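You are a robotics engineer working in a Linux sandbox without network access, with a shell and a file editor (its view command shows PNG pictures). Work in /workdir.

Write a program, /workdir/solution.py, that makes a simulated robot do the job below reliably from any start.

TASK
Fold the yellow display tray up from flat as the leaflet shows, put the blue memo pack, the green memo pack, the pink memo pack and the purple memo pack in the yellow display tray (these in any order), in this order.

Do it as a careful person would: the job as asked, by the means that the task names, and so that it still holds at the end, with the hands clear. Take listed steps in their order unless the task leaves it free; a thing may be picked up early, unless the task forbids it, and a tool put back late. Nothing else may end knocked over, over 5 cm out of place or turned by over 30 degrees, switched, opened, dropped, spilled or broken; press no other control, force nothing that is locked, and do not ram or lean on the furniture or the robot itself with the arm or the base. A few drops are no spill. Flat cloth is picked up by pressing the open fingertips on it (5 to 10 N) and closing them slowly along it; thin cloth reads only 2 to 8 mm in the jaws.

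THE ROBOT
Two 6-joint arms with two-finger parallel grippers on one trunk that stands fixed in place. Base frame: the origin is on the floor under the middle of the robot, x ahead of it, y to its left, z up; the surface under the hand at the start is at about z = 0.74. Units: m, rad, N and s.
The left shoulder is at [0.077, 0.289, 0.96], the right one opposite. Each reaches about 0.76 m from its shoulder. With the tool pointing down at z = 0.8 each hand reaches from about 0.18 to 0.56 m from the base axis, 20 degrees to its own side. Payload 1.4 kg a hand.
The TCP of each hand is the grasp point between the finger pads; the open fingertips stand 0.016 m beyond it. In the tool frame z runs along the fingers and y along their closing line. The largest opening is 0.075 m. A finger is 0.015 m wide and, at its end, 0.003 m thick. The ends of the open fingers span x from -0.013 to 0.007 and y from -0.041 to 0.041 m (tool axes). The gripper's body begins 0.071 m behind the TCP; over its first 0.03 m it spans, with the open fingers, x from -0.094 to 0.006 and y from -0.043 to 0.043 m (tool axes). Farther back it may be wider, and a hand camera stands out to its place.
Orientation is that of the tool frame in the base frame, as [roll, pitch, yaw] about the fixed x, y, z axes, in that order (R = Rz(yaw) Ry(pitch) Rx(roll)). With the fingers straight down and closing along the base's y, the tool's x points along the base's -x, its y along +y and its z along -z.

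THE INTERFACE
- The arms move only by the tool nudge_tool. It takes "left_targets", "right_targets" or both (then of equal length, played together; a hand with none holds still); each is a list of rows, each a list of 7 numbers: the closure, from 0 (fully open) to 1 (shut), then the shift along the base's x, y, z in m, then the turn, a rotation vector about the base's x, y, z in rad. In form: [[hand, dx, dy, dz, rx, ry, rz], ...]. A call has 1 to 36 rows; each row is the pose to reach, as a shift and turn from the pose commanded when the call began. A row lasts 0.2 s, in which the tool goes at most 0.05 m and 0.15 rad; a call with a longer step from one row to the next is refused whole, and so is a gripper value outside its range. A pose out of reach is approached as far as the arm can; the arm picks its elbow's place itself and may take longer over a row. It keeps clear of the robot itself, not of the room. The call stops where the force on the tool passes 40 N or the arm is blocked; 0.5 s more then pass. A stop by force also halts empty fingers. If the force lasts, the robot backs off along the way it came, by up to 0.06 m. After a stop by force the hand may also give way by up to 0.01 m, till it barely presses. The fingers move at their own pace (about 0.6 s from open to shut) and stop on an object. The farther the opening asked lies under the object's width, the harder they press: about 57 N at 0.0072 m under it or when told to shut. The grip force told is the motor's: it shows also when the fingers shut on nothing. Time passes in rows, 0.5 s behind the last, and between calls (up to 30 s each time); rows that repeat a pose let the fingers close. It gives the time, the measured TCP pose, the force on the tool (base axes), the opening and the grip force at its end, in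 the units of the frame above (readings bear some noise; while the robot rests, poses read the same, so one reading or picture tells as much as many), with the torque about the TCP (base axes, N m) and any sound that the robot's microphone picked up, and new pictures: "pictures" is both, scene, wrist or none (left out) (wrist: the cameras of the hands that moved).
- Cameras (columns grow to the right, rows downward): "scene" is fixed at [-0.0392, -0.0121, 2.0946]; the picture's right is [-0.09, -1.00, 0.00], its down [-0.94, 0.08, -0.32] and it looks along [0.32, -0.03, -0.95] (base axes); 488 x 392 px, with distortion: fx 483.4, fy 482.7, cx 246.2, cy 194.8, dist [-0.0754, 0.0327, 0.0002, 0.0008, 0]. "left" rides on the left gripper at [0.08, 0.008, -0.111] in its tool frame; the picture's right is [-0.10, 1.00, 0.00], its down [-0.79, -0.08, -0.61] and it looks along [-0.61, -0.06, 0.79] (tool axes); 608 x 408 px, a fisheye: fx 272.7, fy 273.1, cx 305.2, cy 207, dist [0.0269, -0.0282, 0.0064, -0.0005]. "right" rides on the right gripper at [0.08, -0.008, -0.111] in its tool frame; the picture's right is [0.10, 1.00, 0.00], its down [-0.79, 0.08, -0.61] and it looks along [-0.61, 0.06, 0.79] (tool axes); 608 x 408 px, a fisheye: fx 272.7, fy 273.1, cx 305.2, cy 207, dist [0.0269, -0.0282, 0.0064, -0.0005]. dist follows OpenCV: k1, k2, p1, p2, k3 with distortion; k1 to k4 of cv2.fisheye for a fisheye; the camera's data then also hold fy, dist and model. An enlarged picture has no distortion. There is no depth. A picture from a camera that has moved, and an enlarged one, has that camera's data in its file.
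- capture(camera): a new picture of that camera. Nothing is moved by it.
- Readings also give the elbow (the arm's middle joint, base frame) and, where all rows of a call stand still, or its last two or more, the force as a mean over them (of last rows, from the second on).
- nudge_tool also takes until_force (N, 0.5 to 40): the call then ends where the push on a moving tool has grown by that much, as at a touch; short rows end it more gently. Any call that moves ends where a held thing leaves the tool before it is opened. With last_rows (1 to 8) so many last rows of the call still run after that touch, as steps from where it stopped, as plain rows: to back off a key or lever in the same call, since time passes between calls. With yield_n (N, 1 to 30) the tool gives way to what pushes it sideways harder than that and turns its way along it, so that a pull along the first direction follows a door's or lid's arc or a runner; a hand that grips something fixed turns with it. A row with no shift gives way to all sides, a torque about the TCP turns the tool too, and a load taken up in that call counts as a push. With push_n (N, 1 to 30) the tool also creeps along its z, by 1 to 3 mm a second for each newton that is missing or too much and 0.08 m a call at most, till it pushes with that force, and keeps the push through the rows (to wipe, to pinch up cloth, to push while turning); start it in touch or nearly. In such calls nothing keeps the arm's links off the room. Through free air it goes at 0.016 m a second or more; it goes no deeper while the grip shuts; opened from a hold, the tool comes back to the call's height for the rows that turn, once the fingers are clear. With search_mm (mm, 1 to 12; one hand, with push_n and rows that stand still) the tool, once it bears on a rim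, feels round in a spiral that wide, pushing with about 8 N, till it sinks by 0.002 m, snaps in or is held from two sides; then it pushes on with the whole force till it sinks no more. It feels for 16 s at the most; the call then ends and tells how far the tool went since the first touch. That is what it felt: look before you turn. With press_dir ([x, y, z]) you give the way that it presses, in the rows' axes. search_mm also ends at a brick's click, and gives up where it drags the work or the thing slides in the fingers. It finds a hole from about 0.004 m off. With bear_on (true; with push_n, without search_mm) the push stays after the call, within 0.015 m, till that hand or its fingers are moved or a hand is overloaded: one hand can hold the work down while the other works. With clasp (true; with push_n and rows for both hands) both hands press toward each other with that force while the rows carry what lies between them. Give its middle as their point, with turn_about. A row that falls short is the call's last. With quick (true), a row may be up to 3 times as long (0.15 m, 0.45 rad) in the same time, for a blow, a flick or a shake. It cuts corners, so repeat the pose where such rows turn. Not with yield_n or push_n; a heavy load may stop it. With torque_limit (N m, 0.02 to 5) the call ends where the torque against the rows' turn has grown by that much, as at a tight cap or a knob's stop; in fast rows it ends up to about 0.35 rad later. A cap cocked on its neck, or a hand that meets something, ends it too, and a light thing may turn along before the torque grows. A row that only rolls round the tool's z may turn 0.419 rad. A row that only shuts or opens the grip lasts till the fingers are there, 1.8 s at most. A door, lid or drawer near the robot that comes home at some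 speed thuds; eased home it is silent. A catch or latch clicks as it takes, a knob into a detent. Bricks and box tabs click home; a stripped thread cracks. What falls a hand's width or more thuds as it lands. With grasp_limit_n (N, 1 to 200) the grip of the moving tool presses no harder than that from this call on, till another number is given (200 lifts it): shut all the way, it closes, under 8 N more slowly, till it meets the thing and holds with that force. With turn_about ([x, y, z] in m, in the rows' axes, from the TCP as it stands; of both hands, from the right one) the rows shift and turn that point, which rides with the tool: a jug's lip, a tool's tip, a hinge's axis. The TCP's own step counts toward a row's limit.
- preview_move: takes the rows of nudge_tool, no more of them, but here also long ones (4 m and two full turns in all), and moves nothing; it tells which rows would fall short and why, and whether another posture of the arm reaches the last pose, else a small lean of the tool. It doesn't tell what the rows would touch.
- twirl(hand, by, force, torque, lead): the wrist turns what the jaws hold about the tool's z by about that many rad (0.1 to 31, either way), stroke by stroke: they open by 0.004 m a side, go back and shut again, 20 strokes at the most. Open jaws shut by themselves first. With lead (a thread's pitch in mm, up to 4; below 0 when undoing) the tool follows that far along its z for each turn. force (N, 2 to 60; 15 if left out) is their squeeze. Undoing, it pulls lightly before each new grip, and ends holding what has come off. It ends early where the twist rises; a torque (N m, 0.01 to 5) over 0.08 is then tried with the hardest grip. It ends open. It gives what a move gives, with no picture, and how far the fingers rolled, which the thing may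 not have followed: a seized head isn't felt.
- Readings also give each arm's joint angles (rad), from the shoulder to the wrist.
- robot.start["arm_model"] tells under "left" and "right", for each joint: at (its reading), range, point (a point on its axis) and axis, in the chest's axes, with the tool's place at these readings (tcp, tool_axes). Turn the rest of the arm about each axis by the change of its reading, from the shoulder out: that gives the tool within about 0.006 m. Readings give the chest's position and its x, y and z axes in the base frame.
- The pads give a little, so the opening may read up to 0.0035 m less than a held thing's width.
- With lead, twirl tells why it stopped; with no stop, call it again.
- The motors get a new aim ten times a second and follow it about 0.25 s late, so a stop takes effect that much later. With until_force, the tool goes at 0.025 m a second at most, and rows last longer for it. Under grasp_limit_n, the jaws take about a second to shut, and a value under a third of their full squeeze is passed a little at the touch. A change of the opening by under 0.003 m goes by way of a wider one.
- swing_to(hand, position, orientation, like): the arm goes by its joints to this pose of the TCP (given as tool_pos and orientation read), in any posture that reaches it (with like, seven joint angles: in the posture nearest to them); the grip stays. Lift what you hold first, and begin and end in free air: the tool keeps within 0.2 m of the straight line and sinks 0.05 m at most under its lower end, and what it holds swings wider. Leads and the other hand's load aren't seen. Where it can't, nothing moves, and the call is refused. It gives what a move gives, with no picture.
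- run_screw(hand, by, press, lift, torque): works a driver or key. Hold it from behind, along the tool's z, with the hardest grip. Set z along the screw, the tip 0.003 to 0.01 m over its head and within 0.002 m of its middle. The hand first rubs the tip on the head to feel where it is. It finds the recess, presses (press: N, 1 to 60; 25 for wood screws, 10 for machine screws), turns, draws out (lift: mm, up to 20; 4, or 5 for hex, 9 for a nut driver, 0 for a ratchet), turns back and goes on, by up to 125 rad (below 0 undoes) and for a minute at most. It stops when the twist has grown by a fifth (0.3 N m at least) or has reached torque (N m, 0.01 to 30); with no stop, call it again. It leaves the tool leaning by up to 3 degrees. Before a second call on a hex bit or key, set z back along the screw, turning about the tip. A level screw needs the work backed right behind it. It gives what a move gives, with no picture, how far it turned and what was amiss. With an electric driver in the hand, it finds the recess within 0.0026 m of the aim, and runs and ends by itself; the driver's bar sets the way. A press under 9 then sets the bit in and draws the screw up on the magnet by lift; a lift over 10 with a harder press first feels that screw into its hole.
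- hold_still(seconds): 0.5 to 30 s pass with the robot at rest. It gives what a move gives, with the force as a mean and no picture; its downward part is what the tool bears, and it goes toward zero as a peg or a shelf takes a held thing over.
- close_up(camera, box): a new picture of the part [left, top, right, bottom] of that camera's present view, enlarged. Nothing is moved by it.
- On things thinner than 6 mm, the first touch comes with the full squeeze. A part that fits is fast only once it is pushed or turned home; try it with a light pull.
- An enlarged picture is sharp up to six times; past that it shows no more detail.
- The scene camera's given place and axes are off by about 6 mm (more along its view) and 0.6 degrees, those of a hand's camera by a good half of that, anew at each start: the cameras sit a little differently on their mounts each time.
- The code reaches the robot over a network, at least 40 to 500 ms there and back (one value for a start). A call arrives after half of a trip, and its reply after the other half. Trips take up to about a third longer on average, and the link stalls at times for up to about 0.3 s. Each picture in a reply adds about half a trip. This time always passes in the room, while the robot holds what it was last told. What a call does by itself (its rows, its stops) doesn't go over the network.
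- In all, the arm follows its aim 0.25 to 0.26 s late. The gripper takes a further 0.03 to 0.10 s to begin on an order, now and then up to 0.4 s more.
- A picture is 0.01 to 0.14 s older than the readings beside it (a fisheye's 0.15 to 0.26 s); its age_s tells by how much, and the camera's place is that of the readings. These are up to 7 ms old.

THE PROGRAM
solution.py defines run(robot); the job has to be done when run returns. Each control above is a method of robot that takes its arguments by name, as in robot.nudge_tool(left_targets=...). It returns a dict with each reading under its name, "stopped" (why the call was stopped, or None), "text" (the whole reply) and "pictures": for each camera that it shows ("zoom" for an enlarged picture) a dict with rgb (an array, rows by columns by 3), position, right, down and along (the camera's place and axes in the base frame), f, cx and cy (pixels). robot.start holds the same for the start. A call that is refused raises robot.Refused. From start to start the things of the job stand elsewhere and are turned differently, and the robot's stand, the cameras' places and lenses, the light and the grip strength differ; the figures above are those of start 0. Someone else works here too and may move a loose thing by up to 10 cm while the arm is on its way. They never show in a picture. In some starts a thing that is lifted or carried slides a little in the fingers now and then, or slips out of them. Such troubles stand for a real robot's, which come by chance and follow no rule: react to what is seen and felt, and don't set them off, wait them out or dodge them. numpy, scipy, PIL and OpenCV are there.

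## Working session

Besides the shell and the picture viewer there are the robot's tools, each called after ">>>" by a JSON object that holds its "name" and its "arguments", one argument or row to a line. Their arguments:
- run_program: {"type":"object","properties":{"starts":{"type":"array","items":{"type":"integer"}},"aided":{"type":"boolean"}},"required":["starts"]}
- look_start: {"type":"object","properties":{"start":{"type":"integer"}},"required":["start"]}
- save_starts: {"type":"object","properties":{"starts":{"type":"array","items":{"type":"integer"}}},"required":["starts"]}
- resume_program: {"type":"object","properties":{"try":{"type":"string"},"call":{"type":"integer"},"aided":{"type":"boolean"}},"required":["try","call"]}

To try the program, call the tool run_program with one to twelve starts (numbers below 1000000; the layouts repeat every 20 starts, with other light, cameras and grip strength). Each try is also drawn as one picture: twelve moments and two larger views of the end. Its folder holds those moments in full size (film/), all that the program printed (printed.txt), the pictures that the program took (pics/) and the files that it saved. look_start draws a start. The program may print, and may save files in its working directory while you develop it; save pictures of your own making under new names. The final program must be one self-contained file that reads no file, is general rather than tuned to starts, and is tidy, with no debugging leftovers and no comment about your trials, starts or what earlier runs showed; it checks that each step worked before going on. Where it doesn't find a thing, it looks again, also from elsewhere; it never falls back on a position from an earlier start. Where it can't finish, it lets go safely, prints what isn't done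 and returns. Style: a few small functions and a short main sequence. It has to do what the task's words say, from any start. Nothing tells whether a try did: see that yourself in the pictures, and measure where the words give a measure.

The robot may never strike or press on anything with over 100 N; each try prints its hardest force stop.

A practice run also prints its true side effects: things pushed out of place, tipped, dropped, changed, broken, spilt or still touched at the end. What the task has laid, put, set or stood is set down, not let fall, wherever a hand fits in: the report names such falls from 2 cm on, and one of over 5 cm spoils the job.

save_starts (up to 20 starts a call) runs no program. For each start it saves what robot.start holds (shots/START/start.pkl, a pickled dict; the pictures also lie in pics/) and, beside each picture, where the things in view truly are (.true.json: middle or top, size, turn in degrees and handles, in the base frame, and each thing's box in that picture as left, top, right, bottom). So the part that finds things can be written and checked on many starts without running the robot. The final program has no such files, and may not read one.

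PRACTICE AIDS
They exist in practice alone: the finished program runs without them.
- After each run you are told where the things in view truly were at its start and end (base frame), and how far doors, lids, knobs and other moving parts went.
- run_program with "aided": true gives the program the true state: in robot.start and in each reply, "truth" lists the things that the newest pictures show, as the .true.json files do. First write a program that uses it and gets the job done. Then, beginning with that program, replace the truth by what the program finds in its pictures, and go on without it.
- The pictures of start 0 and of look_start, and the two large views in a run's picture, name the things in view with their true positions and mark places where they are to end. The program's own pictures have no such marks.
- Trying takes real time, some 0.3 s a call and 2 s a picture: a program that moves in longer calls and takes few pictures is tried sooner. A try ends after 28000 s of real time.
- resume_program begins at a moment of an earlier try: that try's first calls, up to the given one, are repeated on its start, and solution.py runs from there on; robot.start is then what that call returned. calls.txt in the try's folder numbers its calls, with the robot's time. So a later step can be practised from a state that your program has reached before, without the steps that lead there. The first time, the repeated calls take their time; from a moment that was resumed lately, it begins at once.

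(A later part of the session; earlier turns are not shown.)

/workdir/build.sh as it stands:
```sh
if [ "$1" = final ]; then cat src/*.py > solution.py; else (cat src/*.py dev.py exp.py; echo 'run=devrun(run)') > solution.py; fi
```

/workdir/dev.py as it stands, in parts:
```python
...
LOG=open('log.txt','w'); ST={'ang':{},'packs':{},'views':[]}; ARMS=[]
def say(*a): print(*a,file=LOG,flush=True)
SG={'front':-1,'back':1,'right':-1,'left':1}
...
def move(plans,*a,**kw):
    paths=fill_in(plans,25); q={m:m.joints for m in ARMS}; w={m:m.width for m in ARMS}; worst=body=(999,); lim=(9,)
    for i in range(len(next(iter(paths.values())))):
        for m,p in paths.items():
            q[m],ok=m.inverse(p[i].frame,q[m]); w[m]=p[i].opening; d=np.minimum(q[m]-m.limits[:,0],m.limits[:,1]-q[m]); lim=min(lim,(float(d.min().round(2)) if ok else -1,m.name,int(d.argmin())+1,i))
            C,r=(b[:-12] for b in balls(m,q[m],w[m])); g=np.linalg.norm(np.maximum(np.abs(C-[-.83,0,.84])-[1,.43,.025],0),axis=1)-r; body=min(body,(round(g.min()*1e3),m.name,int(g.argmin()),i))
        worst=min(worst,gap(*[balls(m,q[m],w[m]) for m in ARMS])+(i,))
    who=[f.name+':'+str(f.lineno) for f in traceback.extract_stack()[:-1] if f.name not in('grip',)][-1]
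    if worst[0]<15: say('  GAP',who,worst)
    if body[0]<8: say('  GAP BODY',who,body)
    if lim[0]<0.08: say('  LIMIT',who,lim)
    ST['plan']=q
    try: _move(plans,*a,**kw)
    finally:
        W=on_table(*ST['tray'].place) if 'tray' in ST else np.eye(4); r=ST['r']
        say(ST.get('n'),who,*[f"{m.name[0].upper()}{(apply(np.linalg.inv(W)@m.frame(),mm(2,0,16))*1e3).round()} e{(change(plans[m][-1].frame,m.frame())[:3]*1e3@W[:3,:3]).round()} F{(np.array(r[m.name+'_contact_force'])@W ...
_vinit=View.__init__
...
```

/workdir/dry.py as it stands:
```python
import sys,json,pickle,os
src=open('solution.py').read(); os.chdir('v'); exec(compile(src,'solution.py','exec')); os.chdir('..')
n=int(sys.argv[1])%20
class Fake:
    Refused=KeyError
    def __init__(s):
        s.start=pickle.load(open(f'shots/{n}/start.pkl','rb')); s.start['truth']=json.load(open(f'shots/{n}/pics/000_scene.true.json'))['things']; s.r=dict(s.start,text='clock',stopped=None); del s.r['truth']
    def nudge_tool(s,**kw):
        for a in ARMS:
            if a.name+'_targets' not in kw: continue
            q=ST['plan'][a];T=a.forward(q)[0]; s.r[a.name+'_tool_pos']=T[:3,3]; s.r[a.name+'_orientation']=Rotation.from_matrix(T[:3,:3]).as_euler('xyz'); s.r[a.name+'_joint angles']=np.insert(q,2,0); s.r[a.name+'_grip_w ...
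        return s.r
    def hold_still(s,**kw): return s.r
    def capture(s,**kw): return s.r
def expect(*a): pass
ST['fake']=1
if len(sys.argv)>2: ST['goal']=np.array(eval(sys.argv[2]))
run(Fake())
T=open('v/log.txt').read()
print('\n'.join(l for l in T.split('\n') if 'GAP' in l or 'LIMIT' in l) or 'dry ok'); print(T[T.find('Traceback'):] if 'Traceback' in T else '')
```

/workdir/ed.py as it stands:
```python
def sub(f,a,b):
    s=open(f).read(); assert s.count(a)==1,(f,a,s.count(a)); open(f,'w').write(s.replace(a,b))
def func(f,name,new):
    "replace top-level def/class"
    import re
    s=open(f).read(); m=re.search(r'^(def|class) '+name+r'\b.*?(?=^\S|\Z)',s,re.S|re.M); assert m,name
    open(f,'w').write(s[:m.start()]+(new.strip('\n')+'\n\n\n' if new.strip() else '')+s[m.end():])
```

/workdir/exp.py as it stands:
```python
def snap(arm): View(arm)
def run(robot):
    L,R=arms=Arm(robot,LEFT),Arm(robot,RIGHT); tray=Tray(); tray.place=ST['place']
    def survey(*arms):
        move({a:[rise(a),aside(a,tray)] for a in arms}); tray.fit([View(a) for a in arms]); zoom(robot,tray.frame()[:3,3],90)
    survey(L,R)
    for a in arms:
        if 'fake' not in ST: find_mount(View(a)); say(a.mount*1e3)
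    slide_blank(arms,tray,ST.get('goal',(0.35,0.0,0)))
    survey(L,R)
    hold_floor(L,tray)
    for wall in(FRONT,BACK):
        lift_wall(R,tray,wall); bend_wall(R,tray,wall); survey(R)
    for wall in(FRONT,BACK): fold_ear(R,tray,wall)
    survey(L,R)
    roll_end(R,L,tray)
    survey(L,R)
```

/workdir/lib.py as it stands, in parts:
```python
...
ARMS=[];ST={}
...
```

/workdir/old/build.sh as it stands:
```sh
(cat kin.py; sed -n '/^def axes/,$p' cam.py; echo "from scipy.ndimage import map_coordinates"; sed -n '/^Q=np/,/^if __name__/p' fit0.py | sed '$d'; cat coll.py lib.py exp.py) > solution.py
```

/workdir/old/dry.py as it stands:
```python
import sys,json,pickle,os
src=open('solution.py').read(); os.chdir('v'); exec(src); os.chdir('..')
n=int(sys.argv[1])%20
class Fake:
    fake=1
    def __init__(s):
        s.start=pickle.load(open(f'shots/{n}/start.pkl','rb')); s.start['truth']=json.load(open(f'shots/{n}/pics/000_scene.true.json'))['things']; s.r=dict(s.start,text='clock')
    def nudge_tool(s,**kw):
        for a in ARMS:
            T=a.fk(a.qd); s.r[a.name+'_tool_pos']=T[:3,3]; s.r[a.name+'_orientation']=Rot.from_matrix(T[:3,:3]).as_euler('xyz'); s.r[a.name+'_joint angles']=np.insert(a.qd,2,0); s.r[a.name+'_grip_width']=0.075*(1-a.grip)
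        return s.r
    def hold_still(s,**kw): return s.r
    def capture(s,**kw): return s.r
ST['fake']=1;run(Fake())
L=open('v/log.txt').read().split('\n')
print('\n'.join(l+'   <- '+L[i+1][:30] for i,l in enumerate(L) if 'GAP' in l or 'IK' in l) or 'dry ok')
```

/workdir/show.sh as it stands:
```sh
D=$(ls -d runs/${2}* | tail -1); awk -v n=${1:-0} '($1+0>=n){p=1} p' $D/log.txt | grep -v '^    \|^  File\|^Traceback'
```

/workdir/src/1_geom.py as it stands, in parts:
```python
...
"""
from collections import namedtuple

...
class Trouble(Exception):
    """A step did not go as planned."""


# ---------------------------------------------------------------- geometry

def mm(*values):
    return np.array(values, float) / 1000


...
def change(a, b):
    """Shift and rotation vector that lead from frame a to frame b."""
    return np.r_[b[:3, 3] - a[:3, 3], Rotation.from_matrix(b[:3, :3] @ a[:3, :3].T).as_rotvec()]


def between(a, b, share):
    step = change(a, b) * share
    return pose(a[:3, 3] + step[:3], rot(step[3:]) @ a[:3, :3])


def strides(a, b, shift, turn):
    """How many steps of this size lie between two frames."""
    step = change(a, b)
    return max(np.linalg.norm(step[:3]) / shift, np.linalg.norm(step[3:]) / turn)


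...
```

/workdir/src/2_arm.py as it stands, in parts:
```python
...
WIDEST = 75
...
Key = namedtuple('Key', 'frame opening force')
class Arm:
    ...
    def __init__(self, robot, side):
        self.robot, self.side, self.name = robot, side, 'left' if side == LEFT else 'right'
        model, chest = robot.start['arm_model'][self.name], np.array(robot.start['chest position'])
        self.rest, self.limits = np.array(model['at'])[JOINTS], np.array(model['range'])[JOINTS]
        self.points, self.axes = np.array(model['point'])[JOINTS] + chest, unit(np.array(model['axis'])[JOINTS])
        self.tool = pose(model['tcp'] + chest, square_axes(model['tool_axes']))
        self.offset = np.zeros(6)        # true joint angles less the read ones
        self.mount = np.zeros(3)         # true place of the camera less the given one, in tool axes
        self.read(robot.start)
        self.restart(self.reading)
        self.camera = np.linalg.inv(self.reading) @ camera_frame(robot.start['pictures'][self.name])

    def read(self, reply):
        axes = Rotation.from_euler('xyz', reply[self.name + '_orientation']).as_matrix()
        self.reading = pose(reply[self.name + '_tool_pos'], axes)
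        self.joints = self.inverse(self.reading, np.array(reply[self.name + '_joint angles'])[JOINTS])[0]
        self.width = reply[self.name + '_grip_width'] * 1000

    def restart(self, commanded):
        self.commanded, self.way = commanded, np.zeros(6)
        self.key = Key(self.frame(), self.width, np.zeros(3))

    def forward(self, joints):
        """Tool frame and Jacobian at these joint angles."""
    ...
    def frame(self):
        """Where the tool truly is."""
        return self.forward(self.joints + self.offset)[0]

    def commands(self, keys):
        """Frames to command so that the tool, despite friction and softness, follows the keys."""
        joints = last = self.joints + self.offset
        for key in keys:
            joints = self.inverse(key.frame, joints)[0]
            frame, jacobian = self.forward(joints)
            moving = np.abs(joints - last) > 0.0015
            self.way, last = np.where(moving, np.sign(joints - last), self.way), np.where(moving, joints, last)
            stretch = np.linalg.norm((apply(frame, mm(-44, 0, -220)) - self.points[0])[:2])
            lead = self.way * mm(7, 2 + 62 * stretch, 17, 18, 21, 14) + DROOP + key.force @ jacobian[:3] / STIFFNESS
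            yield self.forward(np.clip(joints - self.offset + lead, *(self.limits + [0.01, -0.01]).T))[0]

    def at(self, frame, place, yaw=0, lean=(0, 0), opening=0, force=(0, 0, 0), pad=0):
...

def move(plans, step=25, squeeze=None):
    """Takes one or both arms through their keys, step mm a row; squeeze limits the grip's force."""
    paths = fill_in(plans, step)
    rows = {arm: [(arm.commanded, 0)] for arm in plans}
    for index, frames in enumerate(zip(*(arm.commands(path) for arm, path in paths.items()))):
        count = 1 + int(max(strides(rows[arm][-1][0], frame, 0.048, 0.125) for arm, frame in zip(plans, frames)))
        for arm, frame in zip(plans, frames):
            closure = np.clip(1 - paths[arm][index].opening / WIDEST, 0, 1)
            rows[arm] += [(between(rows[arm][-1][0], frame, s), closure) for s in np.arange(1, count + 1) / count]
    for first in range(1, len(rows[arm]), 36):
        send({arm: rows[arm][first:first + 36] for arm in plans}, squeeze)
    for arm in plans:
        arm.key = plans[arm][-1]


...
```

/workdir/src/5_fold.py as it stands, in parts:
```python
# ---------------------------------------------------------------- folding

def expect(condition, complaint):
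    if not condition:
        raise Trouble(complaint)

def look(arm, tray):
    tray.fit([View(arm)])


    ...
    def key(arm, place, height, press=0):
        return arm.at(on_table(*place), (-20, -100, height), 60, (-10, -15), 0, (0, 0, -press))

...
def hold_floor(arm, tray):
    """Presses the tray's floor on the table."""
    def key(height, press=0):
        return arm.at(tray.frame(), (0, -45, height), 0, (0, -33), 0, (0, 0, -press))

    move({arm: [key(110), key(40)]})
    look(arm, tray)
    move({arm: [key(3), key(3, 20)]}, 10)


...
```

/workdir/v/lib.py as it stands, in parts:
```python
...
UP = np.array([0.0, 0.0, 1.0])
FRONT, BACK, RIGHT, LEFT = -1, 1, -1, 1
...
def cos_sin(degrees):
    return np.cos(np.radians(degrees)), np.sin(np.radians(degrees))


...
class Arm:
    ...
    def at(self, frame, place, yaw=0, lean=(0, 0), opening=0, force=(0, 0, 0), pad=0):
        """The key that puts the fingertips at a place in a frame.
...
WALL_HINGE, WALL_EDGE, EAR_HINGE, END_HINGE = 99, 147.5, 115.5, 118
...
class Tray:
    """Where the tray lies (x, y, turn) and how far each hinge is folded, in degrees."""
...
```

```bash
cd /workdir && python3 - <<'E'
from ed import *
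f='src/2_arm.py'
sub('src/1_geom.py',"from collections import","import re\nfrom collections import")
sub(f,"""        self.read(robot.start)
        self.restart(self.reading)
""","""        self.other = None
        self.read(robot.start)
        self.restart()
""")
sub(f,"""    def restart(self, commanded):
        self.commanded, self.way = commanded, np.zeros(6)
        self.key = Key(self.frame(), self.width, np.zeros(3))
""",'''    def restart(self):
        """Takes the measured pose as the commanded one, as the robot does after a stop."""
        self.key, self.way = Key(self.frame(), self.width, np.zeros(3)), np.zeros(6)
        self.commanded = self.key._replace(frame=self.reading)
''')
sub(f,'"""Frames to command so that','"""What to command so that')
sub(f,"""            yield self.forward(np.clip(joints - self.offset + lead, *(self.limits + [0.01, -0.01]).T))[0]
""","""            aim = np.clip(joints - self.offset + lead, *(self.limits + [0.01, -0.01]).T)
            yield Key(self.forward(aim)[0], key.opening, np.zeros(3))
""")
func(f,'fill_in','''
def fill_in(plans, step, turn):
    """Short, equally many steps from each arm's first key through its other ones."""
    paths = {arm: keys[:1] for arm, keys in plans.items()}
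    for keys in list(zip(*plans.values()))[1:]:
        pairs = [(paths[arm][-1], key) for arm, key in zip(plans, keys)]
        count = 1 + int(max(max(strides(a.frame, b.frame, step / 1000, turn), np.linalg.norm(b.force - a.force) / 3,
                                abs(b.opening - a.opening) / 2 / step) for a, b in pairs))
        for path, (a, b) in zip(paths.values(), pairs):
            path += [Key(between(a.frame, b.frame, s), a.opening + (b.opening - a.opening) * s,
                         a.force + (b.force - a.force) * s) for s in np.arange(1, count + 1) / count]
    return {arm: path[1:] for arm, path in paths.items()}
''')
func(f,'move','''
def move(plans, step=25, squeeze=None):
    """Takes one or both arms through their keys, step mm a row; squeeze limits the grip's force."""
    paths = fill_in({arm: [arm.key] + keys + keys[-1:] * 2 for arm, keys in plans.items()}, step, 0.09)
    aims = {arm: list(arm.commands(path)) for arm, path in paths.items()}
    for _ in range(12):
        aims = play(aims, squeeze)
        if not all(aims.values()):
            break
    else:
        raise Trouble('the arms keep stopping')
    for arm in plans:
        arm.key = plans[arm][-1]
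''')
func(f,'send','''
def play(aims, squeeze):
    """Sends as many aims as one call takes and gives back the rest."""
    aims = fill_in({arm: [arm.commanded] + keys for arm, keys in aims.items()}, 48, 0.125)
    call = {'grasp_limit_n': squeeze} if squeeze else {}
    for arm, keys in aims.items():
        call[arm.name + '_targets'] = [[float(np.clip(1 - key.opening / WIDEST, 0, 1))]
                                       + change(arm.commanded.frame, key.frame).tolist() for key in keys[:36]]
        arm.commanded = keys[:36][-1]
    reply, other = arm.robot.nudge_tool(**call), arm.other
    arm.read(reply)
    other.read(reply)
    if not reply['stopped']:
        expect('out of reach' not in reply['text'], 'a pose was out of reach')
        return {arm: keys[36:] for arm, keys in aims.items()}
    aims.setdefault(other, [other.commanded] * len(keys))
    for arm in aims:
        arm.commanded = arm.commanded._replace(frame=arm.reading)
    for arm, keys in aims.items():
        jolt = re.search(r'row (\\d+) \\(' + arm.name + r' hand\\): the force', reply['stopped'])
        if jolt and np.allclose(keys[0].frame, keys[-1].frame):
            return {arm: keys[max(int(jolt[1]) - 2, 0):] for arm, keys in aims.items()}
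    raise Trouble(reply['stopped'])
''')
func('src/5_fold.py','expect','')
sub('src/1_geom.py','''as planned."""

''','''as planned."""


def expect(condition, complaint):
    if not condition:
        raise Trouble(complaint)

''')
sub('dev.py',"paths=fill_in(plans,25)","paths=fill_in({m:[m.key]+k for m,k in plans.items()},25,.09)")
sub('exp.py',"tray=Tray();","L.other,R.other=R,L; tray=Tray();")
sub('src/5_fold.py',"key(3, 20)","key(3, 16)")
E
sed -i 's/if body\[0\]<8/if body[0]<-4/' dev.py; sh build.sh && python3 dry.py 10
```

```text
dry ok
```

>>> {"name": "run_program", "arguments": {
  "starts": [10],
  "aided": true
}}

```text
start 10: the program ran to its end; ended at 98 s after 50 calls; force stops 0; side effects: display is still touched; display right back ear is still touched; picture: runs/031_start10/film.png
truly, at the start (base frame, m): yellow display tray middle [0.407, -0.028, 0.741], turned -75.0 degrees; blue memo pack middle [0.265, 0.334, 0.754], turned 126.0 degrees; yellow display tray inside top [0.411, -0.027, 0.743], turned -75.0 degrees; green memo pack middle [0.515, 0.284, 0.754], turned 143.0 degrees; pink memo pack middle [0.274, -0.313, 0.754], turned -170.0 degrees; purple memo pack middle [0.532, -0.32, 0.754], turned -156.0 degrees; yellow display tray front wall middle [0.288, -0.06, 0.741], turned to 0.0 degrees (shut 90.0, open 0.0); yellow display tray right front ear middle [0.331, -0.214, 0.741], turned to 0.0 degrees (shut 90.0, open 0.0); yellow display tray left front ear middle [0.249, 0.095, 0.741], turned to 0.0 degrees (shut 90.0, open 0.0); yellow display tray right outer wall middle [0.444, -0.166, 0.741], turned to 0.0 degrees (shut 90.0, open 0.0); yellow display tray right wall top middle [0.451, -0.192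, 0.741], turned to 0.0 degrees (shut 90.0, open 0.0); yellow display tray left outer wall middle [0.371, 0.109, 0.741], turned to 0.0 degrees (shut 90.0, open 0.0); yellow display tray left wall top middle [0.364, 0.136, 0.741], turned to 0.0 degrees (shut 90.0, open 0.0); yellow display tray right inner wall middle [0.458, -0.218, 0.741], turned to 0.0 degrees (shut 90.0, open 0.0); yellow display tray left inner wall middle [0.357, 0.162, 0.741], turned to 0.0 degrees (shut 90.0, open 0.0); yellow display tray back wall middle [0.526, 0.004, 0.741], turned to 0.0 degrees (shut 90.0, open 0.0)
truly, at the end (base frame, m): yellow display tray middle [0.383, -0.006, 0.741], turned -81.0 degrees; blue memo pack middle [0.265, 0.334, 0.754], turned 126.0 degrees; yellow display tray inside top [0.387, -0.005, 0.743], turned -81.0 degrees; green memo pack middle [0.515, 0.284, 0.754], turned 143.0 degrees; pink memo pack middle [0.274, -0.313, 0.754], turned -170.0 degrees; purple memo pack middle [0.532, -0.32, 0.754], turned -156.0 degrees; yellow display tray right back ear middle [0.53, -0.144, 0.741], turned to -0.1 degrees (shut 90.0, open 0.0); yellow display tray left outer wall middle [0.36, 0.135, 0.742], turned to 0.5 degrees (shut 90.0, open 0.0); yellow display tray right inner wall middle [0.415, -0.2, 0.742], turned to 0.2 degrees (shut 90.0, open 0.0); yellow display tray right wall top middle [0.411, -0.173, 0.742], turned to -0.2 degrees (shut 90.0, open 0.0); yellow display tray left wall top middle [0.356, 0.162, 0.742], turned to -0.0 degrees (shut 90.0, open 0.0); yellow display tray right outer wall middle [0.407, -0.146, 0.742], turned to 0.1 degrees (shut 90.0, open 0.0); yellow display tray front wall middle [0.264, -0.025, 0.751], turned to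 22.5 degrees (shut 90.0, open 0.0); yellow display tray back wall middle [0.505, 0.014, 0.742], turned to 0.1 degrees (shut 90.0, open 0.0); yellow display tray left inner wall middle [0.351, 0.188, 0.742], turned to -0.0 degrees (shut 90.0, open 0.0); yellow display tray left front ear middle [0.239, 0.133, 0.75], turned to -0.0 degrees (shut 90.0, open 0.0)
truly, parts that move: yellow display tray front wall turns from 90 (shut) to 0 (open) degrees: 0 at the start, 0 to 49.7 on the way, 22.5 at the end; yellow display tray right front ear turns from 90 (shut) to 0 (open) degrees: 0 at the start, -0.5 to 0.1 on the way, -0.4 at the end; yellow display tray left front ear turns from 90 (shut) to 0 (open) degrees: 0 at the start, 0 to 0 on the way, -0 at the end; yellow display tray right outer wall turns from 90 (shut) to 0 (open) degrees: 0 at the start, 0 to 0.2 on the way, 0.1 at the end; yellow display tray right wall top turns from 90 (shut) to 0 (open) degrees: 0 at the start, -0.3 to 0 on the way, -0.2 at the end; yellow display tray left outer wall turns from 90 (shut) to 0 (open) degrees: 0 at the start, 0 to 0.5 on the way, 0.5 at the end; yellow display tray left wall top turns from 90 (shut) to 0 (open) degrees: 0 at the start, 0 to 0 on the way, -0 at the end; yellow display tray right inner wall turns from 90 (shut) to 0 (open) degrees: 0 at the start, 0 to 0.3 on the way, 0.2 at the end
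EXC
```

```bash
cd /workdir && sh show.sh 26
```

```text
26 lift_wall:496 R[-120. -185.    2.] e[2. 0. 2.] F[-4. -1.  9.] w37.0 (l[357.  46.] [ 0.  1. 18.]) T[362.  -4.   2.] z0 t0 
27 lift_wall:497 R[-121. -185.    2.] e[1. 0. 2.] F[ 1.  1. 16.] w37.0 (l[357.  46.] [ 1.  2. 17.]) T[362.  -4.   2.] z0 t0 
28 lift_wall:498 R[-115. -186.   22.] e[-0. -1.  3.] F[-6. -1.  3.] w37.0 (l[357.  46.] [ 0.  2. 20.]) T[362.  -4.   2.] z0 t0 fw=50
29 lift_wall:500 R[-119. -186.   26.] e[-3. -1.  7.] F[3. 1. 5.] w49.9 (l[357.  46.] [ 1.  2. 20.]) T[362.  -4.   2.] z0 t0 fw=21
30 lift_wall:501 R[-107. -186.   55.] e[ 0. -1. -0.] F[ 5.  0. -0.] w50.1 (l[357.  46.] [ 1.  2. 18.]) T[362.  -4.   2.] z0 t0 fw=21
31 bend_wall:518 R[-119.  -45.   39.] e[-0. -0.  0.] F[ 1. -1.  2.] w75.0 (l[357.  46.] [ 0.  3. 19.]) T[362.  -4.   2.] z0 t0 fw=21
   fit [32] r 164 160 d [-3.2 -0.6 -1.3] [359.  -4.   2.] fw=21 off [-0.1 -0.3  0.   1.3  2.   1.8]
33 bend_wall:522 R[-115.  -47.    8.] e[-8. -2.  6.] F[-11.  -4.  11.] w74.2 (l[357.  46.] [ 1.  2. 17.]) T[362.  -4.   2.] z0 t0 fw=21
34 bend_wall:524 R[-96. -44.  21.] e[-4.  1. -2.] F[-7.  2. -4.] w75.0 (l[358.  46.] [ 1.  2. 19.]) T[363.  -4.   2.] z0 t0 fw=35
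35 bend_wall:524 R[-90. -53.  26.] e[-12.  -8.  -8.] F[-7.  0. -6.] w59.4 (l[363.  45.] [ 1.  1. 16.]) T[371.  -5.   5.] z0 t0 fw=41
36 bend_wall:524 R[-93. -58.  24.] e[-22. -15.  -9.] F[-11.  -4.   4.] w36.0 (l[367.  45.] [ 2.  1. 16.]) T[380.  -6.   8.] z0 t0 fw=40
37 bend_wall:524 R[-97. -60.  17.] e[-36. -17.  -6.] F[-13.  -4.  12.] w28.6 (l[370.  45.] [ 3.  2. 17.]) T[383.  -5.   9.] z0 t0 fw=31
38 bend_wall:525 R[-97. -61.  16.] e[-39. -18.  -2.] F[-17.  -5.  23.] w28.6 (l[370.  45.] [ 3.  2. 17.]) T[383.  -5.   9.] z0 t0 fw=31
39 bend_wall:526 R[-54. -44.  97.] e[-1.  0. -1.] F[-1.  1. -2.] w74.8 (l[370.  45.] [ 1.  2. 19.]) T[383.  -5.   9.] z0 t0 fw=23
40 survey:694 R[ -21. -172.  170.] e[-1. -2. -0.] F[-5. -2. -1.] w74.8 (l[370.  45.] [ 3.  3. 17.]) T[383.  -5.   9.] z0 t0 fw=23
   fit [41] r 151 120 d [ -9.2  13.1 -13.5] [350. -14.   6.] fw=68 rfe=-18 lfe=-18 off [-0.5  1.5  1.   0.9  0.4  4.5]
43 lift_wall:490 R[ 124. -185.   33.] e[-1. -0. -2.] F[-0.  1.  2.] w57.8 (l[369.  45.] [ 2.  1. 17.]) T[383.  -5.   9.] z0 t0 fw=22
   fit [44] r 127 88 d [-23.5  -4.6  15.7] [367.  -9.   8.] fw=65 rfe=-17 lfe=-18 off [-0.1 -0.3  0.6  3.1  0.9  3.3]
45 lift_wall:492 R[ 123. -182.   10.] e[-2.  3. -2.] F[-7. -1.  1.] w57.8 (l[369.  45.] [ 2.  2. 18.]) T[383.  -5.   9.] z0 t0 fw=22
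   fit [46] r 121 105 d [-1.8 -2.3  4. ] [372.  -5.   8.] fw=64 rfe=-16 lfe=-18 off [-0.2 -0.8  0.4  2.7  0.3  2.6]
47 lift_wall:494 R[ 122. -185.    6.] e[-3. -0.  6.] F[-7. -1. 10.] w57.9 (l[370.  45.] [ 2.  1. 16.]) T[383.  -5.   9.] z0 t0 fw=22
49 lift_wall:496 R[ 115. -187.    6.] e[-6. -2.  6.] F[5. 2. 7.] w33.8 (l[370.  45.] [ 2.  3. 17.]) T[383.  -6.   9.] z0 t0 fw=22
50 lift_wall:497 R[ 114. -185.    5.] e[-8. -0.  5.] F[-8.  0. 10.] w0.0 (l[370.  45.] [ 1.  2. 17.]) T[383.  -6.   9.] z0 t0 fw=22
<run_path>.Trouble: the ear is not between the fingers
```

```bash
cd /workdir && python3 - <<'E'
from ed import *
func('src/5_fold.py','bend_wall','''
def crank(arm, key, angle, stop, push):
    """Takes the hand along an arc, key(angle, push), a little at a time, pushing harder where it lags."""
    angles = np.arange(angle - 10, stop + 10)
    arc = np.array([key(a, 0).frame[:3, 3] for a in angles])
    most = 2.5 * push
    for _ in range(int(stop - angle) // 5 + 4):
        aim = min(angle + 14, stop + 2)
        move({arm: [key(aim, push)]}, 8)
        angle = angles[np.linalg.norm(arc - arm.frame()[:3, 3], axis=1).argmin()]
        if angle >= stop or push == most:
            break
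        push = np.clip(push + 0.12 * (aim - angle), 0, most)
    return angle


def bend_wall(arm, tray, wall):
    """Pushes a lifted wall far over, so that it springs back to upright."""
    def key(u, z, push=(0, 0), opening=75):
        force = (wall * push[0], 0, push[1])
        return arm.at(tray.frame(), (wall * u, -40, z), 90, (wall * 3, -28), opening, force, -wall)

    def on_edge(angle, push):
        (cos, sin), preload = cos_sin(angle), np.interp(angle, [40, 75], [min(push, 3), 0])
        overlap = np.interp(angle, [55, 120], [depth, 14]) * np.array(cos_sin(max(87, angle)))
        u, z = (WALL_HINGE + 48.5 * cos, 1 + 48.5 * sin) - overlap
        return key(u, z, (-push * sin - preload * cos, push * cos - preload * sin), np.interp(angle, [60, 120], [75, 28]))

    move({arm: [key(156, 70), key(156, 40)]}, 15)
    look(arm, tray)
    start = tray.angles['wall', wall]
    depth = 48.5 * cos_sin(start)[1] - 4
    move({arm: [key(154, 5), on_edge(start, 0), on_edge(start, 3)]}, 7)
    expect(crank(arm, on_edge, start, 148, 5) > 135, 'the wall did not go over')
    move({arm: [on_edge(150, 0), on_edge(125, 0), key(90, 65, opening=28), key(90, 100, opening=28)]}, 10)
    tray.angles['wall', wall] = 85
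    for end in (RIGHT, LEFT):
        tray.angles['ear', wall, end] = -18
''')
E
sh build.sh && python3 dry.py 10
```

```text
  GAP BODY bend_wall:532 (-6, 'right', 4, 7)
  GAP BODY bend_wall:536 (-5, 'right', 6, 0)
```

>>> {"name": "run_program", "arguments": {
  "starts": [10],
  "aided": true
}}

```text
start 10: the program ran to its end; ended at 80 s after 43 calls; force stops 0; side effects: display is still touched; display front is still touched; picture: runs/032_start10/film.png
truly, at the start (base frame, m): yellow display tray middle [0.407, -0.028, 0.741], turned -75.0 degrees; blue memo pack middle [0.265, 0.334, 0.754], turned 126.0 degrees; yellow display tray inside top [0.411, -0.027, 0.743], turned -75.0 degrees; green memo pack middle [0.515, 0.284, 0.754], turned 143.0 degrees; pink memo pack middle [0.274, -0.313, 0.754], turned -170.0 degrees; purple memo pack middle [0.532, -0.32, 0.754], turned -156.0 degrees; yellow display tray front wall middle [0.288, -0.06, 0.741], turned to 0.0 degrees (shut 90.0, open 0.0); yellow display tray right front ear middle [0.331, -0.214, 0.741], turned to 0.0 degrees (shut 90.0, open 0.0); yellow display tray left front ear middle [0.249, 0.095, 0.741], turned to 0.0 degrees (shut 90.0, open 0.0); yellow display tray right outer wall middle [0.444, -0.166, 0.741], turned to 0.0 degrees (shut 90.0, open 0.0); yellow display tray right wall top middle [0.451, -0.192, 0.741], turned to 0.0 degrees (shut 90.0, open 0.0); yellow display tray left outer wall middle [0.371, 0.109, 0.741], turned to 0.0 degrees (shut 90.0, open 0.0); yellow display tray left wall top middle [0.364, 0.136, 0.741], turned to 0.0 degrees (shut 90.0, open 0.0); yellow display tray right inner wall middle [0.458, -0.218, 0.741],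 turned to 0.0 degrees (shut 90.0, open 0.0); yellow display tray left inner wall middle [0.357, 0.162, 0.741], turned to 0.0 degrees (shut 90.0, open 0.0); yellow display tray back wall middle [0.526, 0.004, 0.741], turned to 0.0 degrees (shut 90.0, open 0.0)
truly, at the end (base frame, m): yellow display tray middle [0.379, -0.003, 0.741], turned -83.0 degrees; blue memo pack middle [0.265, 0.334, 0.754], turned 126.0 degrees; yellow display tray inside top [0.383, -0.003, 0.743], turned -83.0 degrees; green memo pack middle [0.515, 0.284, 0.754], turned 143.0 degrees; pink memo pack middle [0.274, -0.313, 0.754], turned -170.0 degrees; purple memo pack middle [0.532, -0.32, 0.754], turned -156.0 degrees; yellow display tray front wall middle [0.268, -0.017, 0.762], turned to 58.1 degrees (shut 90.0, open 0.0); yellow display tray left outer wall middle [0.361, 0.138, 0.742], turned to 0.3 degrees (shut 90.0, open 0.0); yellow display tray left wall top middle [0.357, 0.166, 0.742], turned to -0.0 degrees (shut 90.0, open 0.0); yellow display tray right front ear middle [0.288, -0.175, 0.761], turned to -0.5 degrees (shut 90.0, open 0.0); yellow display tray back wall middle [0.501, 0.012, 0.742], turned to 0.1 degrees (shut 90.0, open 0.0); yellow display tray left inner wall middle [0.354, 0.192, 0.742], turned to -0.0 degrees (shut 90.0, open 0.0); yellow display tray right outer wall middle [0.396, -0.144, 0.742], turned to 0.3 degrees (shut 90.0, open 0.0); yellow display tray left front ear middle [0.249, 0.142, 0.761], turned to -0.1 degrees (shut 90.0, open 0.0); yellow display tray left back ear middle [0.48, 0.171, 0.742], turned to 0.1 degrees (shut 90.0, open 0.0); yellow display tray right wall top middle [0.4, -0.172, 0.742], turned to -0.2 degrees (shut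 90.0, open 0.0)
truly, parts that move: yellow display tray front wall turns from 90 (shut) to 0 (open) degrees: 0 at the start, 0 to 58.1 on the way, 58.1 at the end; yellow display tray right front ear turns from 90 (shut) to 0 (open) degrees: 0 at the start, -0.7 to 0 on the way, -0.5 at the end; yellow display tray left front ear turns from 90 (shut) to 0 (open) degrees: 0 at the start, -0.1 to 0 on the way, -0.1 at the end; yellow display tray right outer wall turns from 90 (shut) to 0 (open) degrees: 0 at the start, 0 to 0.3 on the way, 0.3 at the end; yellow display tray right wall top turns from 90 (shut) to 0 (open) degrees: 0 at the start, -0.2 to 0 on the way, -0.2 at the end; yellow display tray left outer wall turns from 90 (shut) to 0 (open) degrees: 0 at the start, 0 to 0.3 on the way, 0.3 at the end; yellow display tray left wall top turns from 90 (shut) to 0 (open) degrees: 0 at the start, 0 to 0 on the way, -0 at the end; yellow display tray right inner wall turns from 90 (shut) to 0 (open) degrees: 0 at the start, 0 to 0.2 on the way, 0.2 at the end
EXC
```

```bash
cd /workdir && sh show.sh 31 | sed 's/ (l\[.*\])//; s/ z0 t0//'
```

```text
31 bend_wall:532 R[-118.  -41.   43.] e[ 0. -1.  2.] F[ 1. -1.  2.] w75.0 T[361.  -2.   3.] fw=21
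   fit [32] r 156 152 d [-3.6 -0.4 -1.3] [359.  -2.   3.] fw=21 off [-0.1 -0.3  0.   1.3  2.   1.8]
33 bend_wall:536 R[-102.  -39.   11.] e[4. 2. 4.] F[-6. -2.  1.] w75.0 T[361.  -2.   3.] fw=21
34 crank:512 R[-97. -39.  19.] e[3. 2. 2.] F[-5.  0. -4.] w75.0 T[361.  -2.   3.] fw=32
35 crank:512 R[-91. -40.  26.] e[-1.  1. -3.] F[-5.  1. -5.] w75.0 T[362.  -2.   3.] fw=42
36 crank:512 R[-88. -42.  30.] e[-4. -1. -3.] F[-7.  0. -6.] w72.5 T[364.  -3.   4.] fw=47
37 crank:512 R[-86. -44.  31.] e[-4. -3. -4.] F[-6.  0. -6.] w67.9 T[366.  -3.   4.] fw=49
38 crank:512 R[-80. -48.  33.] e[-0. -7. -2.] F[-7. -2. -4.] w65.5 T[372.  -3.   6.] fw=49
39 crank:512 R[-79. -50.  34.] e[-3. -9. -3.] F[-12.  -5.   0.] w57.1 T[375.  -3.   7.] fw=53
40 crank:512 R[-78. -50.  35.] e[-4. -9. -2.] F[-14.  -6.   3.] w52.9 T[375.  -3.   7.] fw=55
41 crank:512 R[-75. -50.  36.] e[-2. -9. -1.] F[-13.  -7.   4.] w51.4 T[378.  -3.   7.] fw=56
42 crank:512 R[-77. -50.  35.] e[-5. -9. -1.] F[-13.  -8.   6.] w45.1 T[378.  -3.   7.] fw=58
43 crank:512 R[-74. -50.  36.] e[-2. -9. -1.] F[-15.  -9.   8.] w48.9 T[379.  -3.   7.] fw=58
<run_path>.Trouble: the wall did not go over
```

```bash
cd /workdir && python3 - <<'E'
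from ed import *
f='src/5_fold.py'
sub(f,"""key(3, 16)]}, 10)
""",'''key(3, HOLD)]}, 10)
    arm.key = arm.key._replace(frame=arm.frame())


def work(arm, keys, step):
    """Moves a hand while the other one, which holds the tray down, pushes against it."""
    braces = [arm.other.key._replace(force=-HOLD * UP - np.minimum(key.force, [9, 9, 9]) * [0.8, 0.8, key.force[2] > 0]) for key in keys]
    move({arm: keys, arm.other: braces}, step)
''')
sub(f,"move({arm: [key(aim, push)]}, 8)","work(arm, [key(aim, push)], 8)")
sub(f,"move({arm: [key(154, 5), on_edge(start, 0), on_edge(start, 3)]}, 7)","work(arm, [key(154, 5), on_edge(start, 0), on_edge(start, 3)], 7)")
sub(f,"move({arm: [on_edge(150, 0), on_edge(125, 0), key(90, 65, opening=28), key(90, 100, opening=28)]}, 10)","work(arm, [on_edge(150, 0), on_edge(125, 0), key(90, 65, opening=28), key(90, 100, opening=28)], 10)")
sub(f,"[40, 75], [min(push, 3), 0]","[25, 55], [min(push, 3), -1]")
sub(f,"- folding\n","- folding\n\nHOLD = 20\n\n")
sub(f,"(wall * 3, -28)","(wall * 2, -28)")
sub('dev.py',"*[f\"({m.name[0]}{(np.array(r[m.name+'_tool_pos'])*1e3).round()[:2]} {np.round(r[m.name+'_contact_force'])})\" for m in ARMS if m not in plans and m.key.force.any()],","")
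sub('dev.py',"not in('grip',)","not in('grip','work')")
sub('dev.py',"def say(*a): print(*a,file=LOG,flush=True)","def say(*a): print(re.sub(r'(?<=\\S) +',' ',re.sub(r'\\.(?=[ \\]])','',' '.join(map(str,a)))).replace('[ ','[').replace(' z0 t0',''),file=LOG,flush=True)")
E
sh build.sh && python3 dry.py 10
```

```text
  GAP BODY bend_wall:542 (-5, 'right', 5, 8)
```

>>> {"name": "run_program", "arguments": {
  "starts": [10],
  "aided": true
}}

```text
start 10: the program ran to its end; ended at 158 s after 85 calls; force stops 0; side effects: display is still touched; display back is still touched; picture: runs/033_start10/film.png
truly, at the start (base frame, m): yellow display tray middle [0.407, -0.028, 0.741], turned -75.0 degrees; blue memo pack middle [0.265, 0.334, 0.754], turned 126.0 degrees; yellow display tray inside top [0.411, -0.027, 0.743], turned -75.0 degrees; green memo pack middle [0.515, 0.284, 0.754], turned 143.0 degrees; pink memo pack middle [0.274, -0.313, 0.754], turned -170.0 degrees; purple memo pack middle [0.532, -0.32, 0.754], turned -156.0 degrees; yellow display tray front wall middle [0.288, -0.06, 0.741], turned to 0.0 degrees (shut 90.0, open 0.0); yellow display tray right front ear middle [0.331, -0.214, 0.741], turned to 0.0 degrees (shut 90.0, open 0.0); yellow display tray left front ear middle [0.249, 0.095, 0.741], turned to 0.0 degrees (shut 90.0, open 0.0); yellow display tray right outer wall middle [0.444, -0.166, 0.741], turned to 0.0 degrees (shut 90.0, open 0.0); yellow display tray right wall top middle [0.451, -0.192, 0.741], turned to 0.0 degrees (shut 90.0, open 0.0); yellow display tray left outer wall middle [0.371, 0.109, 0.741], turned to 0.0 degrees (shut 90.0, open 0.0); yellow display tray left wall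 top middle [0.364, 0.136, 0.741], turned to 0.0 degrees (shut 90.0, open 0.0); yellow display tray right inner wall middle [0.458, -0.218, 0.741], turned to 0.0 degrees (shut 90.0, open 0.0); yellow display tray left inner wall middle [0.357, 0.162, 0.741], turned to 0.0 degrees (shut 90.0, open 0.0); yellow display tray back wall middle [0.526, 0.004, 0.741], turned to 0.0 degrees (shut 90.0, open 0.0)
truly, at the end (base frame, m): yellow display tray middle [0.35, -0.003, 0.742], turned -93.0 degrees; blue memo pack middle [0.265, 0.334, 0.754], turned 126.0 degrees; yellow display tray inside top [0.354, -0.003, 0.743], turned -93.0 degrees; green memo pack middle [0.515, 0.284, 0.754], turned 143.0 degrees; pink memo pack middle [0.274, -0.313, 0.754], turned -170.0 degrees; purple memo pack middle [0.532, -0.32, 0.754], turned -156.0 degrees; yellow display tray back wall middle [0.451, -0.008, 0.766], turned to 87.1 degrees (shut 90.0, open 0.0); yellow display tray left outer wall middle [0.357, 0.14, 0.742], turned to 0.2 degrees (shut 90.0, open 0.0); yellow display tray right back ear middle [0.442, -0.167, 0.764], turned to 1.0 degrees (shut 90.0, open 0.0); yellow display tray left wall top middle [0.359, 0.167, 0.742], turned to -0.0 degrees (shut 90.0, open 0.0); yellow display tray front wall middle [0.251, 0.002, 0.766], turned to 88.3 degrees (shut 90.0, open 0.0); yellow display tray right outer wall middle [0.344, -0.145, 0.742], turned to 0.3 degrees (shut 90.0, open 0.0); yellow display tray left inner wall middle [0.36, 0.194, 0.742], turned to -0.0 degrees (shut 90.0, open 0.0); yellow display tray left back ear middle [0.458, 0.152, 0.764], turned to 0.2 degrees (shut 90.0, open 0.0); yellow display tray left front ear middle [0.245, 0.16, 0.764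], turned to -17.8 degrees (shut 90.0, open 0.0); yellow display tray right wall top middle [0.342, -0.172, 0.742], turned to -0.3 degrees (shut 90.0, open 0.0)
truly, parts that move: yellow display tray front wall turns from 90 (shut) to 0 (open) degrees: 0 at the start, 0 to 149.1 on the way, 88.3 at the end; yellow display tray right front ear turns from 90 (shut) to 0 (open) degrees: 0 at the start, -38.3 to 0.5 on the way, -17.9 at the end; yellow display tray left front ear turns from 90 (shut) to 0 (open) degrees: 0 at the start, -38.3 to 0.1 on the way, -17.8 at the end; yellow display tray right outer wall turns from 90 (shut) to 0 (open) degrees: 0 at the start, 0 to 0.3 on the way, 0.3 at the end; yellow display tray right wall top turns from 90 (shut) to 0 (open) degrees: 0 at the start, -0.3 to 0 on the way, -0.3 at the end; yellow display tray left outer wall turns from 90 (shut) to 0 (open) degrees: 0 at the start, 0 to 0.4 on the way, 0.2 at the end; yellow display tray left wall top turns from 90 (shut) to 0 (open) degrees: 0 at the start, 0 to 0 on the way, -0 at the end; yellow display tray right inner wall turns from 90 (shut) to 0 (open) degrees: 0 at the start, 0 to 0.3 on the way, 0.3 at the end
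EXC
```

```bash
cd /workdir && sh show.sh 31
```

```text
31 bend_wall:542 R[-118 -41 42] e[0 -0 1] F[2 -1 3] w75.0 T[358 -3 1] fw=21
   fit [32] r 156 151 d [-1.9 -2.1 -1.7] [356 -3 1] fw=20 off [-0.2 -0.2 -0 1.4 1.9 1.5]
33 bend_wall:546 R[-102 -37 10] e[4 3 4] F[-5 -2 1] w75.0 L[-6 45 1] e[-2 0 1] F[2 0 16] w0.0 T[358 -3 1] fw=21
34 crank:522 R[-98 -37 19] e[3 3 2] F[-5 -0 -5] w75.0 L[-9 46 -2] e[-5 2 -2] F[4 2 25] w0.0 T[358 -3 1] fw=32
35 crank:522 R[-92 -37 27] e[-2 3 -1] F[-5 2 -6] w75.0 L[-6 45 1] e[-2 0 0] F[1 2 20] w0.0 T[358 -3 1] fw=43
36 crank:522 R[-88 -38 32] e[-5 2 -1] F[-6 1 -8] w72.5 L[-6 45 -1] e[-2 0 -1] F[-0 3 26] w0.0 T[358 -3 1] fw=51
37 crank:522 R[-87 -38 34] e[-6 2 -1] F[-7 -0 -5] w66.9 L[-8 46 -1] e[-4 2 -1] F[5 -2 19] w0.0 T[358 -3 1] fw=56
38 crank:522 R[-83 -38 38] e[-3 2 2] F[-9 -1 -2] w63.4 L[-9 46 -2] e[-5 2 -2] F[1 -1 25] w0.0 T[358 -3 1] fw=64
39 crank:522 R[-68 -39 43] e[6 1 6] F[-9 -3 2] w55.9 L[-9 46 -0] e[-5 2 -1] F[7 -2 18] w0.0 T[358 -3 1] fw=88
40 crank:522 R[-64 -39 40] e[5 1 6] F[-8 -3 4] w34.9 L[-6 45 0] e[-2 1 -0] F[-0 2 22] w0.0 T[359 -3 1] fw=110
41 crank:522 R[-62 -38 37] e[5 2 6] F[-6 -4 7] w28.3 L[-7 46 -0] e[-4 2 -1] F[7 -2 16] w0.0 T[360 -3 1] fw=120
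42 crank:522 R[-55 -39 32] e[8 1 4] F[-7 -3 6] w28.3 L[-8 46 -1] e[-4 2 -1] F[1 -0 21] w0.0 T[360 -3 1] fw=132
43 crank:522 R[-52 -39 28] e[4 1 8] F[-7 -4 12] w28.3 L[-7 46 -0] e[-3 2 -1] F[4 -1 17] w0.0 T[360 -3 1] fw=140 rfe=-10 lfe=-10
44 crank:522 R[-51 -39 27] e[3 1 8] F[-4 -2 15] w28.3 L[-5 45 -0] e[-1 1 -1] F[-0 2 23] w0.0 T[360 -3 1] fw=142 rfe=-17 lfe=-17
45 crank:522 R[-51 -39 26] e[4 1 7] F[-4 -2 14] w28.3 L[-7 46 -0] e[-3 2 -1] F[5 -2 17] w0.0 T[360 -3 1] fw=144 rfe=-21 lfe=-21
46 crank:522 R[-51 -39 26] e[4 1 7] F[-4 -2 14] w28.3 L[-6 46 -0] e[-2 1 -1] F[1 0 21] w0.0 T[360 -3 1] fw=145 rfe=-24 lfe=-24
47 crank:522 R[-50 -39 25] e[4 1 6] F[-5 -3 14] w28.3 L[-8 46 -0] e[-4 2 -1] F[6 -2 16] w0.0 T[360 -3 1] fw=146 rfe=-27 lfe=-27
48 crank:522 R[-50 -39 25] e[5 1 6] F[-4 -3 15] w28.3 L[-8 46 -1] e[-4 2 -1] F[2 1 21] w0.0 T[360 -3 1] fw=147 rfe=-28 lfe=-28
49 crank:522 R[-50 -39 25] e[5 1 6] F[-4 -3 15] w28.3 L[-7 46 0] e[-3 2 -0] F[4 -1 16] w0.0 T[360 -3 1] fw=147 rfe=-28 lfe=-28
50 crank:522 R[-50 -39 24] e[5 1 6] F[-4 -4 16] w28.3 L[-8 46 -0] e[-4 2 -1] F[6 -2 16] w0.0 T[360 -3 1] fw=147 rfe=-29 lfe=-29
51 crank:522 R[-50 -39 24] e[5 1 5] F[-4 -3 16] w28.3 L[-8 46 -1] e[-4 2 -1] F[2 0 21] w0.0 T[360 -3 1] fw=148 rfe=-31 lfe=-31
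52 crank:522 R[-50 -39 24] e[5 1 5] F[-3 -3 14] w28.3 L[-6 45 1] e[-2 1 0] F[3 -0 16] w0.0 T[360 -3 1] fw=148 rfe=-33 lfe=-33
53 crank:522 R[-50 -39 24] e[5 1 5] F[-3 -2 16] w28.3 L[-8 46 -0] e[-4 2 -1] F[6 -2 16] w0.0 T[360 -3 1] fw=148 rfe=-35 lfe=-35
54 crank:522 R[-50 -39 23] e[5 1 4] F[-5 -2 15] w28.3 L[-7 46 -1] e[-3 1 -1] F[1 1 23] w0.0 T[360 -3 1] fw=149 rfe=-38 lfe=-38
55 bend_wall:548 R[-77 -42 98] e[-1 -2 -2] F[0 -2 -3] w28.1 L[-2 46 0] e[2 1 -0] F[-1 2 23] w0.0 T[360 -3 1] fw=89 rfe=-18 lfe=-18
56 survey:716 R[-20 -171 168] e[-0 -1 -2] F[-4 -2 -2] w75.0 T[360 -3 1] fw=89 rfe=-18 lfe=-18
   fit [57] r 242 217 d [-1.4 6.4 1.1] [357 -7 2] fw=86 rfe=-18 lfe=-17 off [-0 -0.3 -0.2 1.3 1.9 1.7]
59 lift_wall:500 R[124 -186 33] e[-1 -1 -2] F[-1 1 2] w57.8 T[360 -3 1] fw=89 rfe=-18 lfe=-18
   fit [60] r 157 148 d [0.2 1.4 -0.7] [356 -9 2] fw=86 rfe=-16 lfe=-19 off [0 -0.2 -0.2 1.2 2.1 1.8]
61 lift_wall:502 R[124 -185 11] e[-1 -0 -1] F[-1 1 0] w57.8 T[360 -3 1] fw=89 rfe=-18 lfe=-18
   fit [62] r 143 138 d [0 0.1 -0.2] [357 -9 2] fw=86 rfe=-16 lfe=-18 off [0.1 -0.2 -0.1 1.1 2.1 1.8]
63 lift_wall:504 R[120 -184 3] e[-5 1 3] F[1 1 12] w57.8 T[360 -3 1] fw=89 rfe=-18 lfe=-18
65 lift_wall:506 R[124 -183 2] e[2 2 2] F[6 1 6] w37.0 T[360 -4 2] fw=89 rfe=-18 lfe=-18
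66 lift_wall:507 R[124 -185 1] e[2 -0 1] F[2 2 11] w36.9 T[360 -4 2] fw=89 rfe=-18 lfe=-18
67 lift_wall:508 R[113 -183 22] e[1 2 1] F[3 1 3] w36.9 T[360 -4 2] fw=89 rfe=-18 lfe=-18 bw=60
68 lift_wall:510 R[115 -184 27] e[3 1 6] F[2 -1 4] w49.9 T[360 -4 2] fw=89 rfe=-18 lfe=-18 bw=27
69 lift_wall:511 R[105 -185 56] e[-2 0 -0] F[-4 -2 -0] w49.9 T[360 -4 1] fw=89 rfe=-18 lfe=-18 bw=27
70 bend_wall:542 R[119 -41 41] e[0 -1 -0] F[1 -0 2] w74.8 T[360 -4 1] fw=89 rfe=-18 lfe=-18 bw=27
   fit [71] r 106 103 d [-2.1 -3.1 -0.8] [357 -7 2] fw=87 rfe=-16 lfe=-18 bw=28 off [-0 -0.2 -0.1 1.5 2.2 1.9]
72 bend_wall:546 R[104 -42 7] e[1 -1 1] F[8 0 -2] w75.0 L[-1 51 1] e[3 2 1] F[0 0 19] w0.0 T[360 -4 1] fw=89 rfe=-18 lfe=-18 bw=27
73 crank:522 R[95 -41 19] e[-2 -1 3] F[9 1 -3] w75.0 L[-2 50 -0] e[2 1 -0] F[-5 3 25] w0.0 T[360 -4 1] fw=89 rfe=-18 lfe=-18 bw=45
74 crank:522 R[89 -41 26] e[4 -0 -0] F[10 2 -4] w75.0 L[-2 50 1] e[2 1 0] F[0 -0 18] w0.0 T[360 -4 1] fw=89 rfe=-18 lfe=-18 bw=57
75 crank:522 R[84 -41 30] e[3 -1 -0] F[11 3 -4] w67.3 L[-2 50 0] e[2 1 -0] F[-5 2 23] w0.0 T[360 -4 1] fw=89 rfe=-18 lfe=-18 bw=67
76 crank:522 R[77 -41 34] e[0 -1 0] F[9 2 -4] w58.9 L[-0 50 1] e[3 1 1] F[0 1 18] w0.0 T[360 -4 1] fw=89 rfe=-18 lfe=-18 bw=81
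77 crank:522 R[73 -42 34] e[1 -2 -0] F[9 2 -2] w48.3 L[-2 50 0] e[2 1 -0] F[-3 2 23] w0.0 T[359 -4 1] fw=89 rfe=-18 lfe=-18 bw=89
78 crank:522 R[74 -43 34] e[3 -2 -0] F[11 1 -1] w41.8 L[-1 51 0] e[3 2 0] F[-6 3 22] w0.0 T[358 -4 0] fw=88 rfe=-18 lfe=-18 bw=91
79 crank:522 R[70 -42 34] e[-2 -2 -0] F[6 0 -4] w43.7 L[-0 51 1] e[3 2 1] F[-2 0 17] w0.0 T[358 -4 0] fw=88 rfe=-18 lfe=-18 bw=95
80 crank:522 R[70 -45 33] e[3 -4 2] F[10 -2 3] w28.3 L[-4 52 0] e[0 3 0] F[-8 4 23] w0.0 T[353 -3 -2] fw=88 rfe=-18 lfe=-18 bw=97
81 crank:522 R[69 -44 30] e[3 -4 0] F[8 -1 7] w28.3 L[-3 52 0] e[0 3 -0] F[-3 4 26] w0.0 T[353 -3 -2] fw=88 rfe=-18 lfe=-18 bw=97
82 crank:522 R[69 -44 29] e[8 -4 3] F[11 -1 6] w28.3 L[-3 52 0] e[0 3 -0] F[-5 3 24] w0.0 T[353 -3 -2] fw=88 rfe=-18 lfe=-18 bw=97
83 crank:522 R[66 -45 26] e[5 -5 -0] F[10 -3 9] w28.5 L[-3 52 0] e[1 3 -0] F[-5 4 25] w0.0 T[353 -3 -2] fw=88 rfe=-18 lfe=-18 bw=97
84 crank:522 R[68 -44 24] e[10 -4 2] F[11 -1 7] w28.5 L[-3 52 0] e[0 3 -0] F[-4 3 25] w0.0 T[353 -3 -2] fw=88 rfe=-18 lfe=-18 bw=97
  !! 85 nudge_tool ['stopped in row 3 (right hand): the arm was blocked (hand on something outside); the commanded pose is now the measured one']
85 crank:522 R[78 -45 24] e[19 -4 2] F[-0 -1 -1] w27.9 L[-5 49 4] e[-1 0 4] F[-2 1 0] w0.0 T[351 -3 -3] fw=88 rfe=-18 lfe=-18 bw=88
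<run_path>.Trouble: stopped in row 3 (right hand): the arm was blocked (hand on something outside); the commanded pose is now the measured one
```

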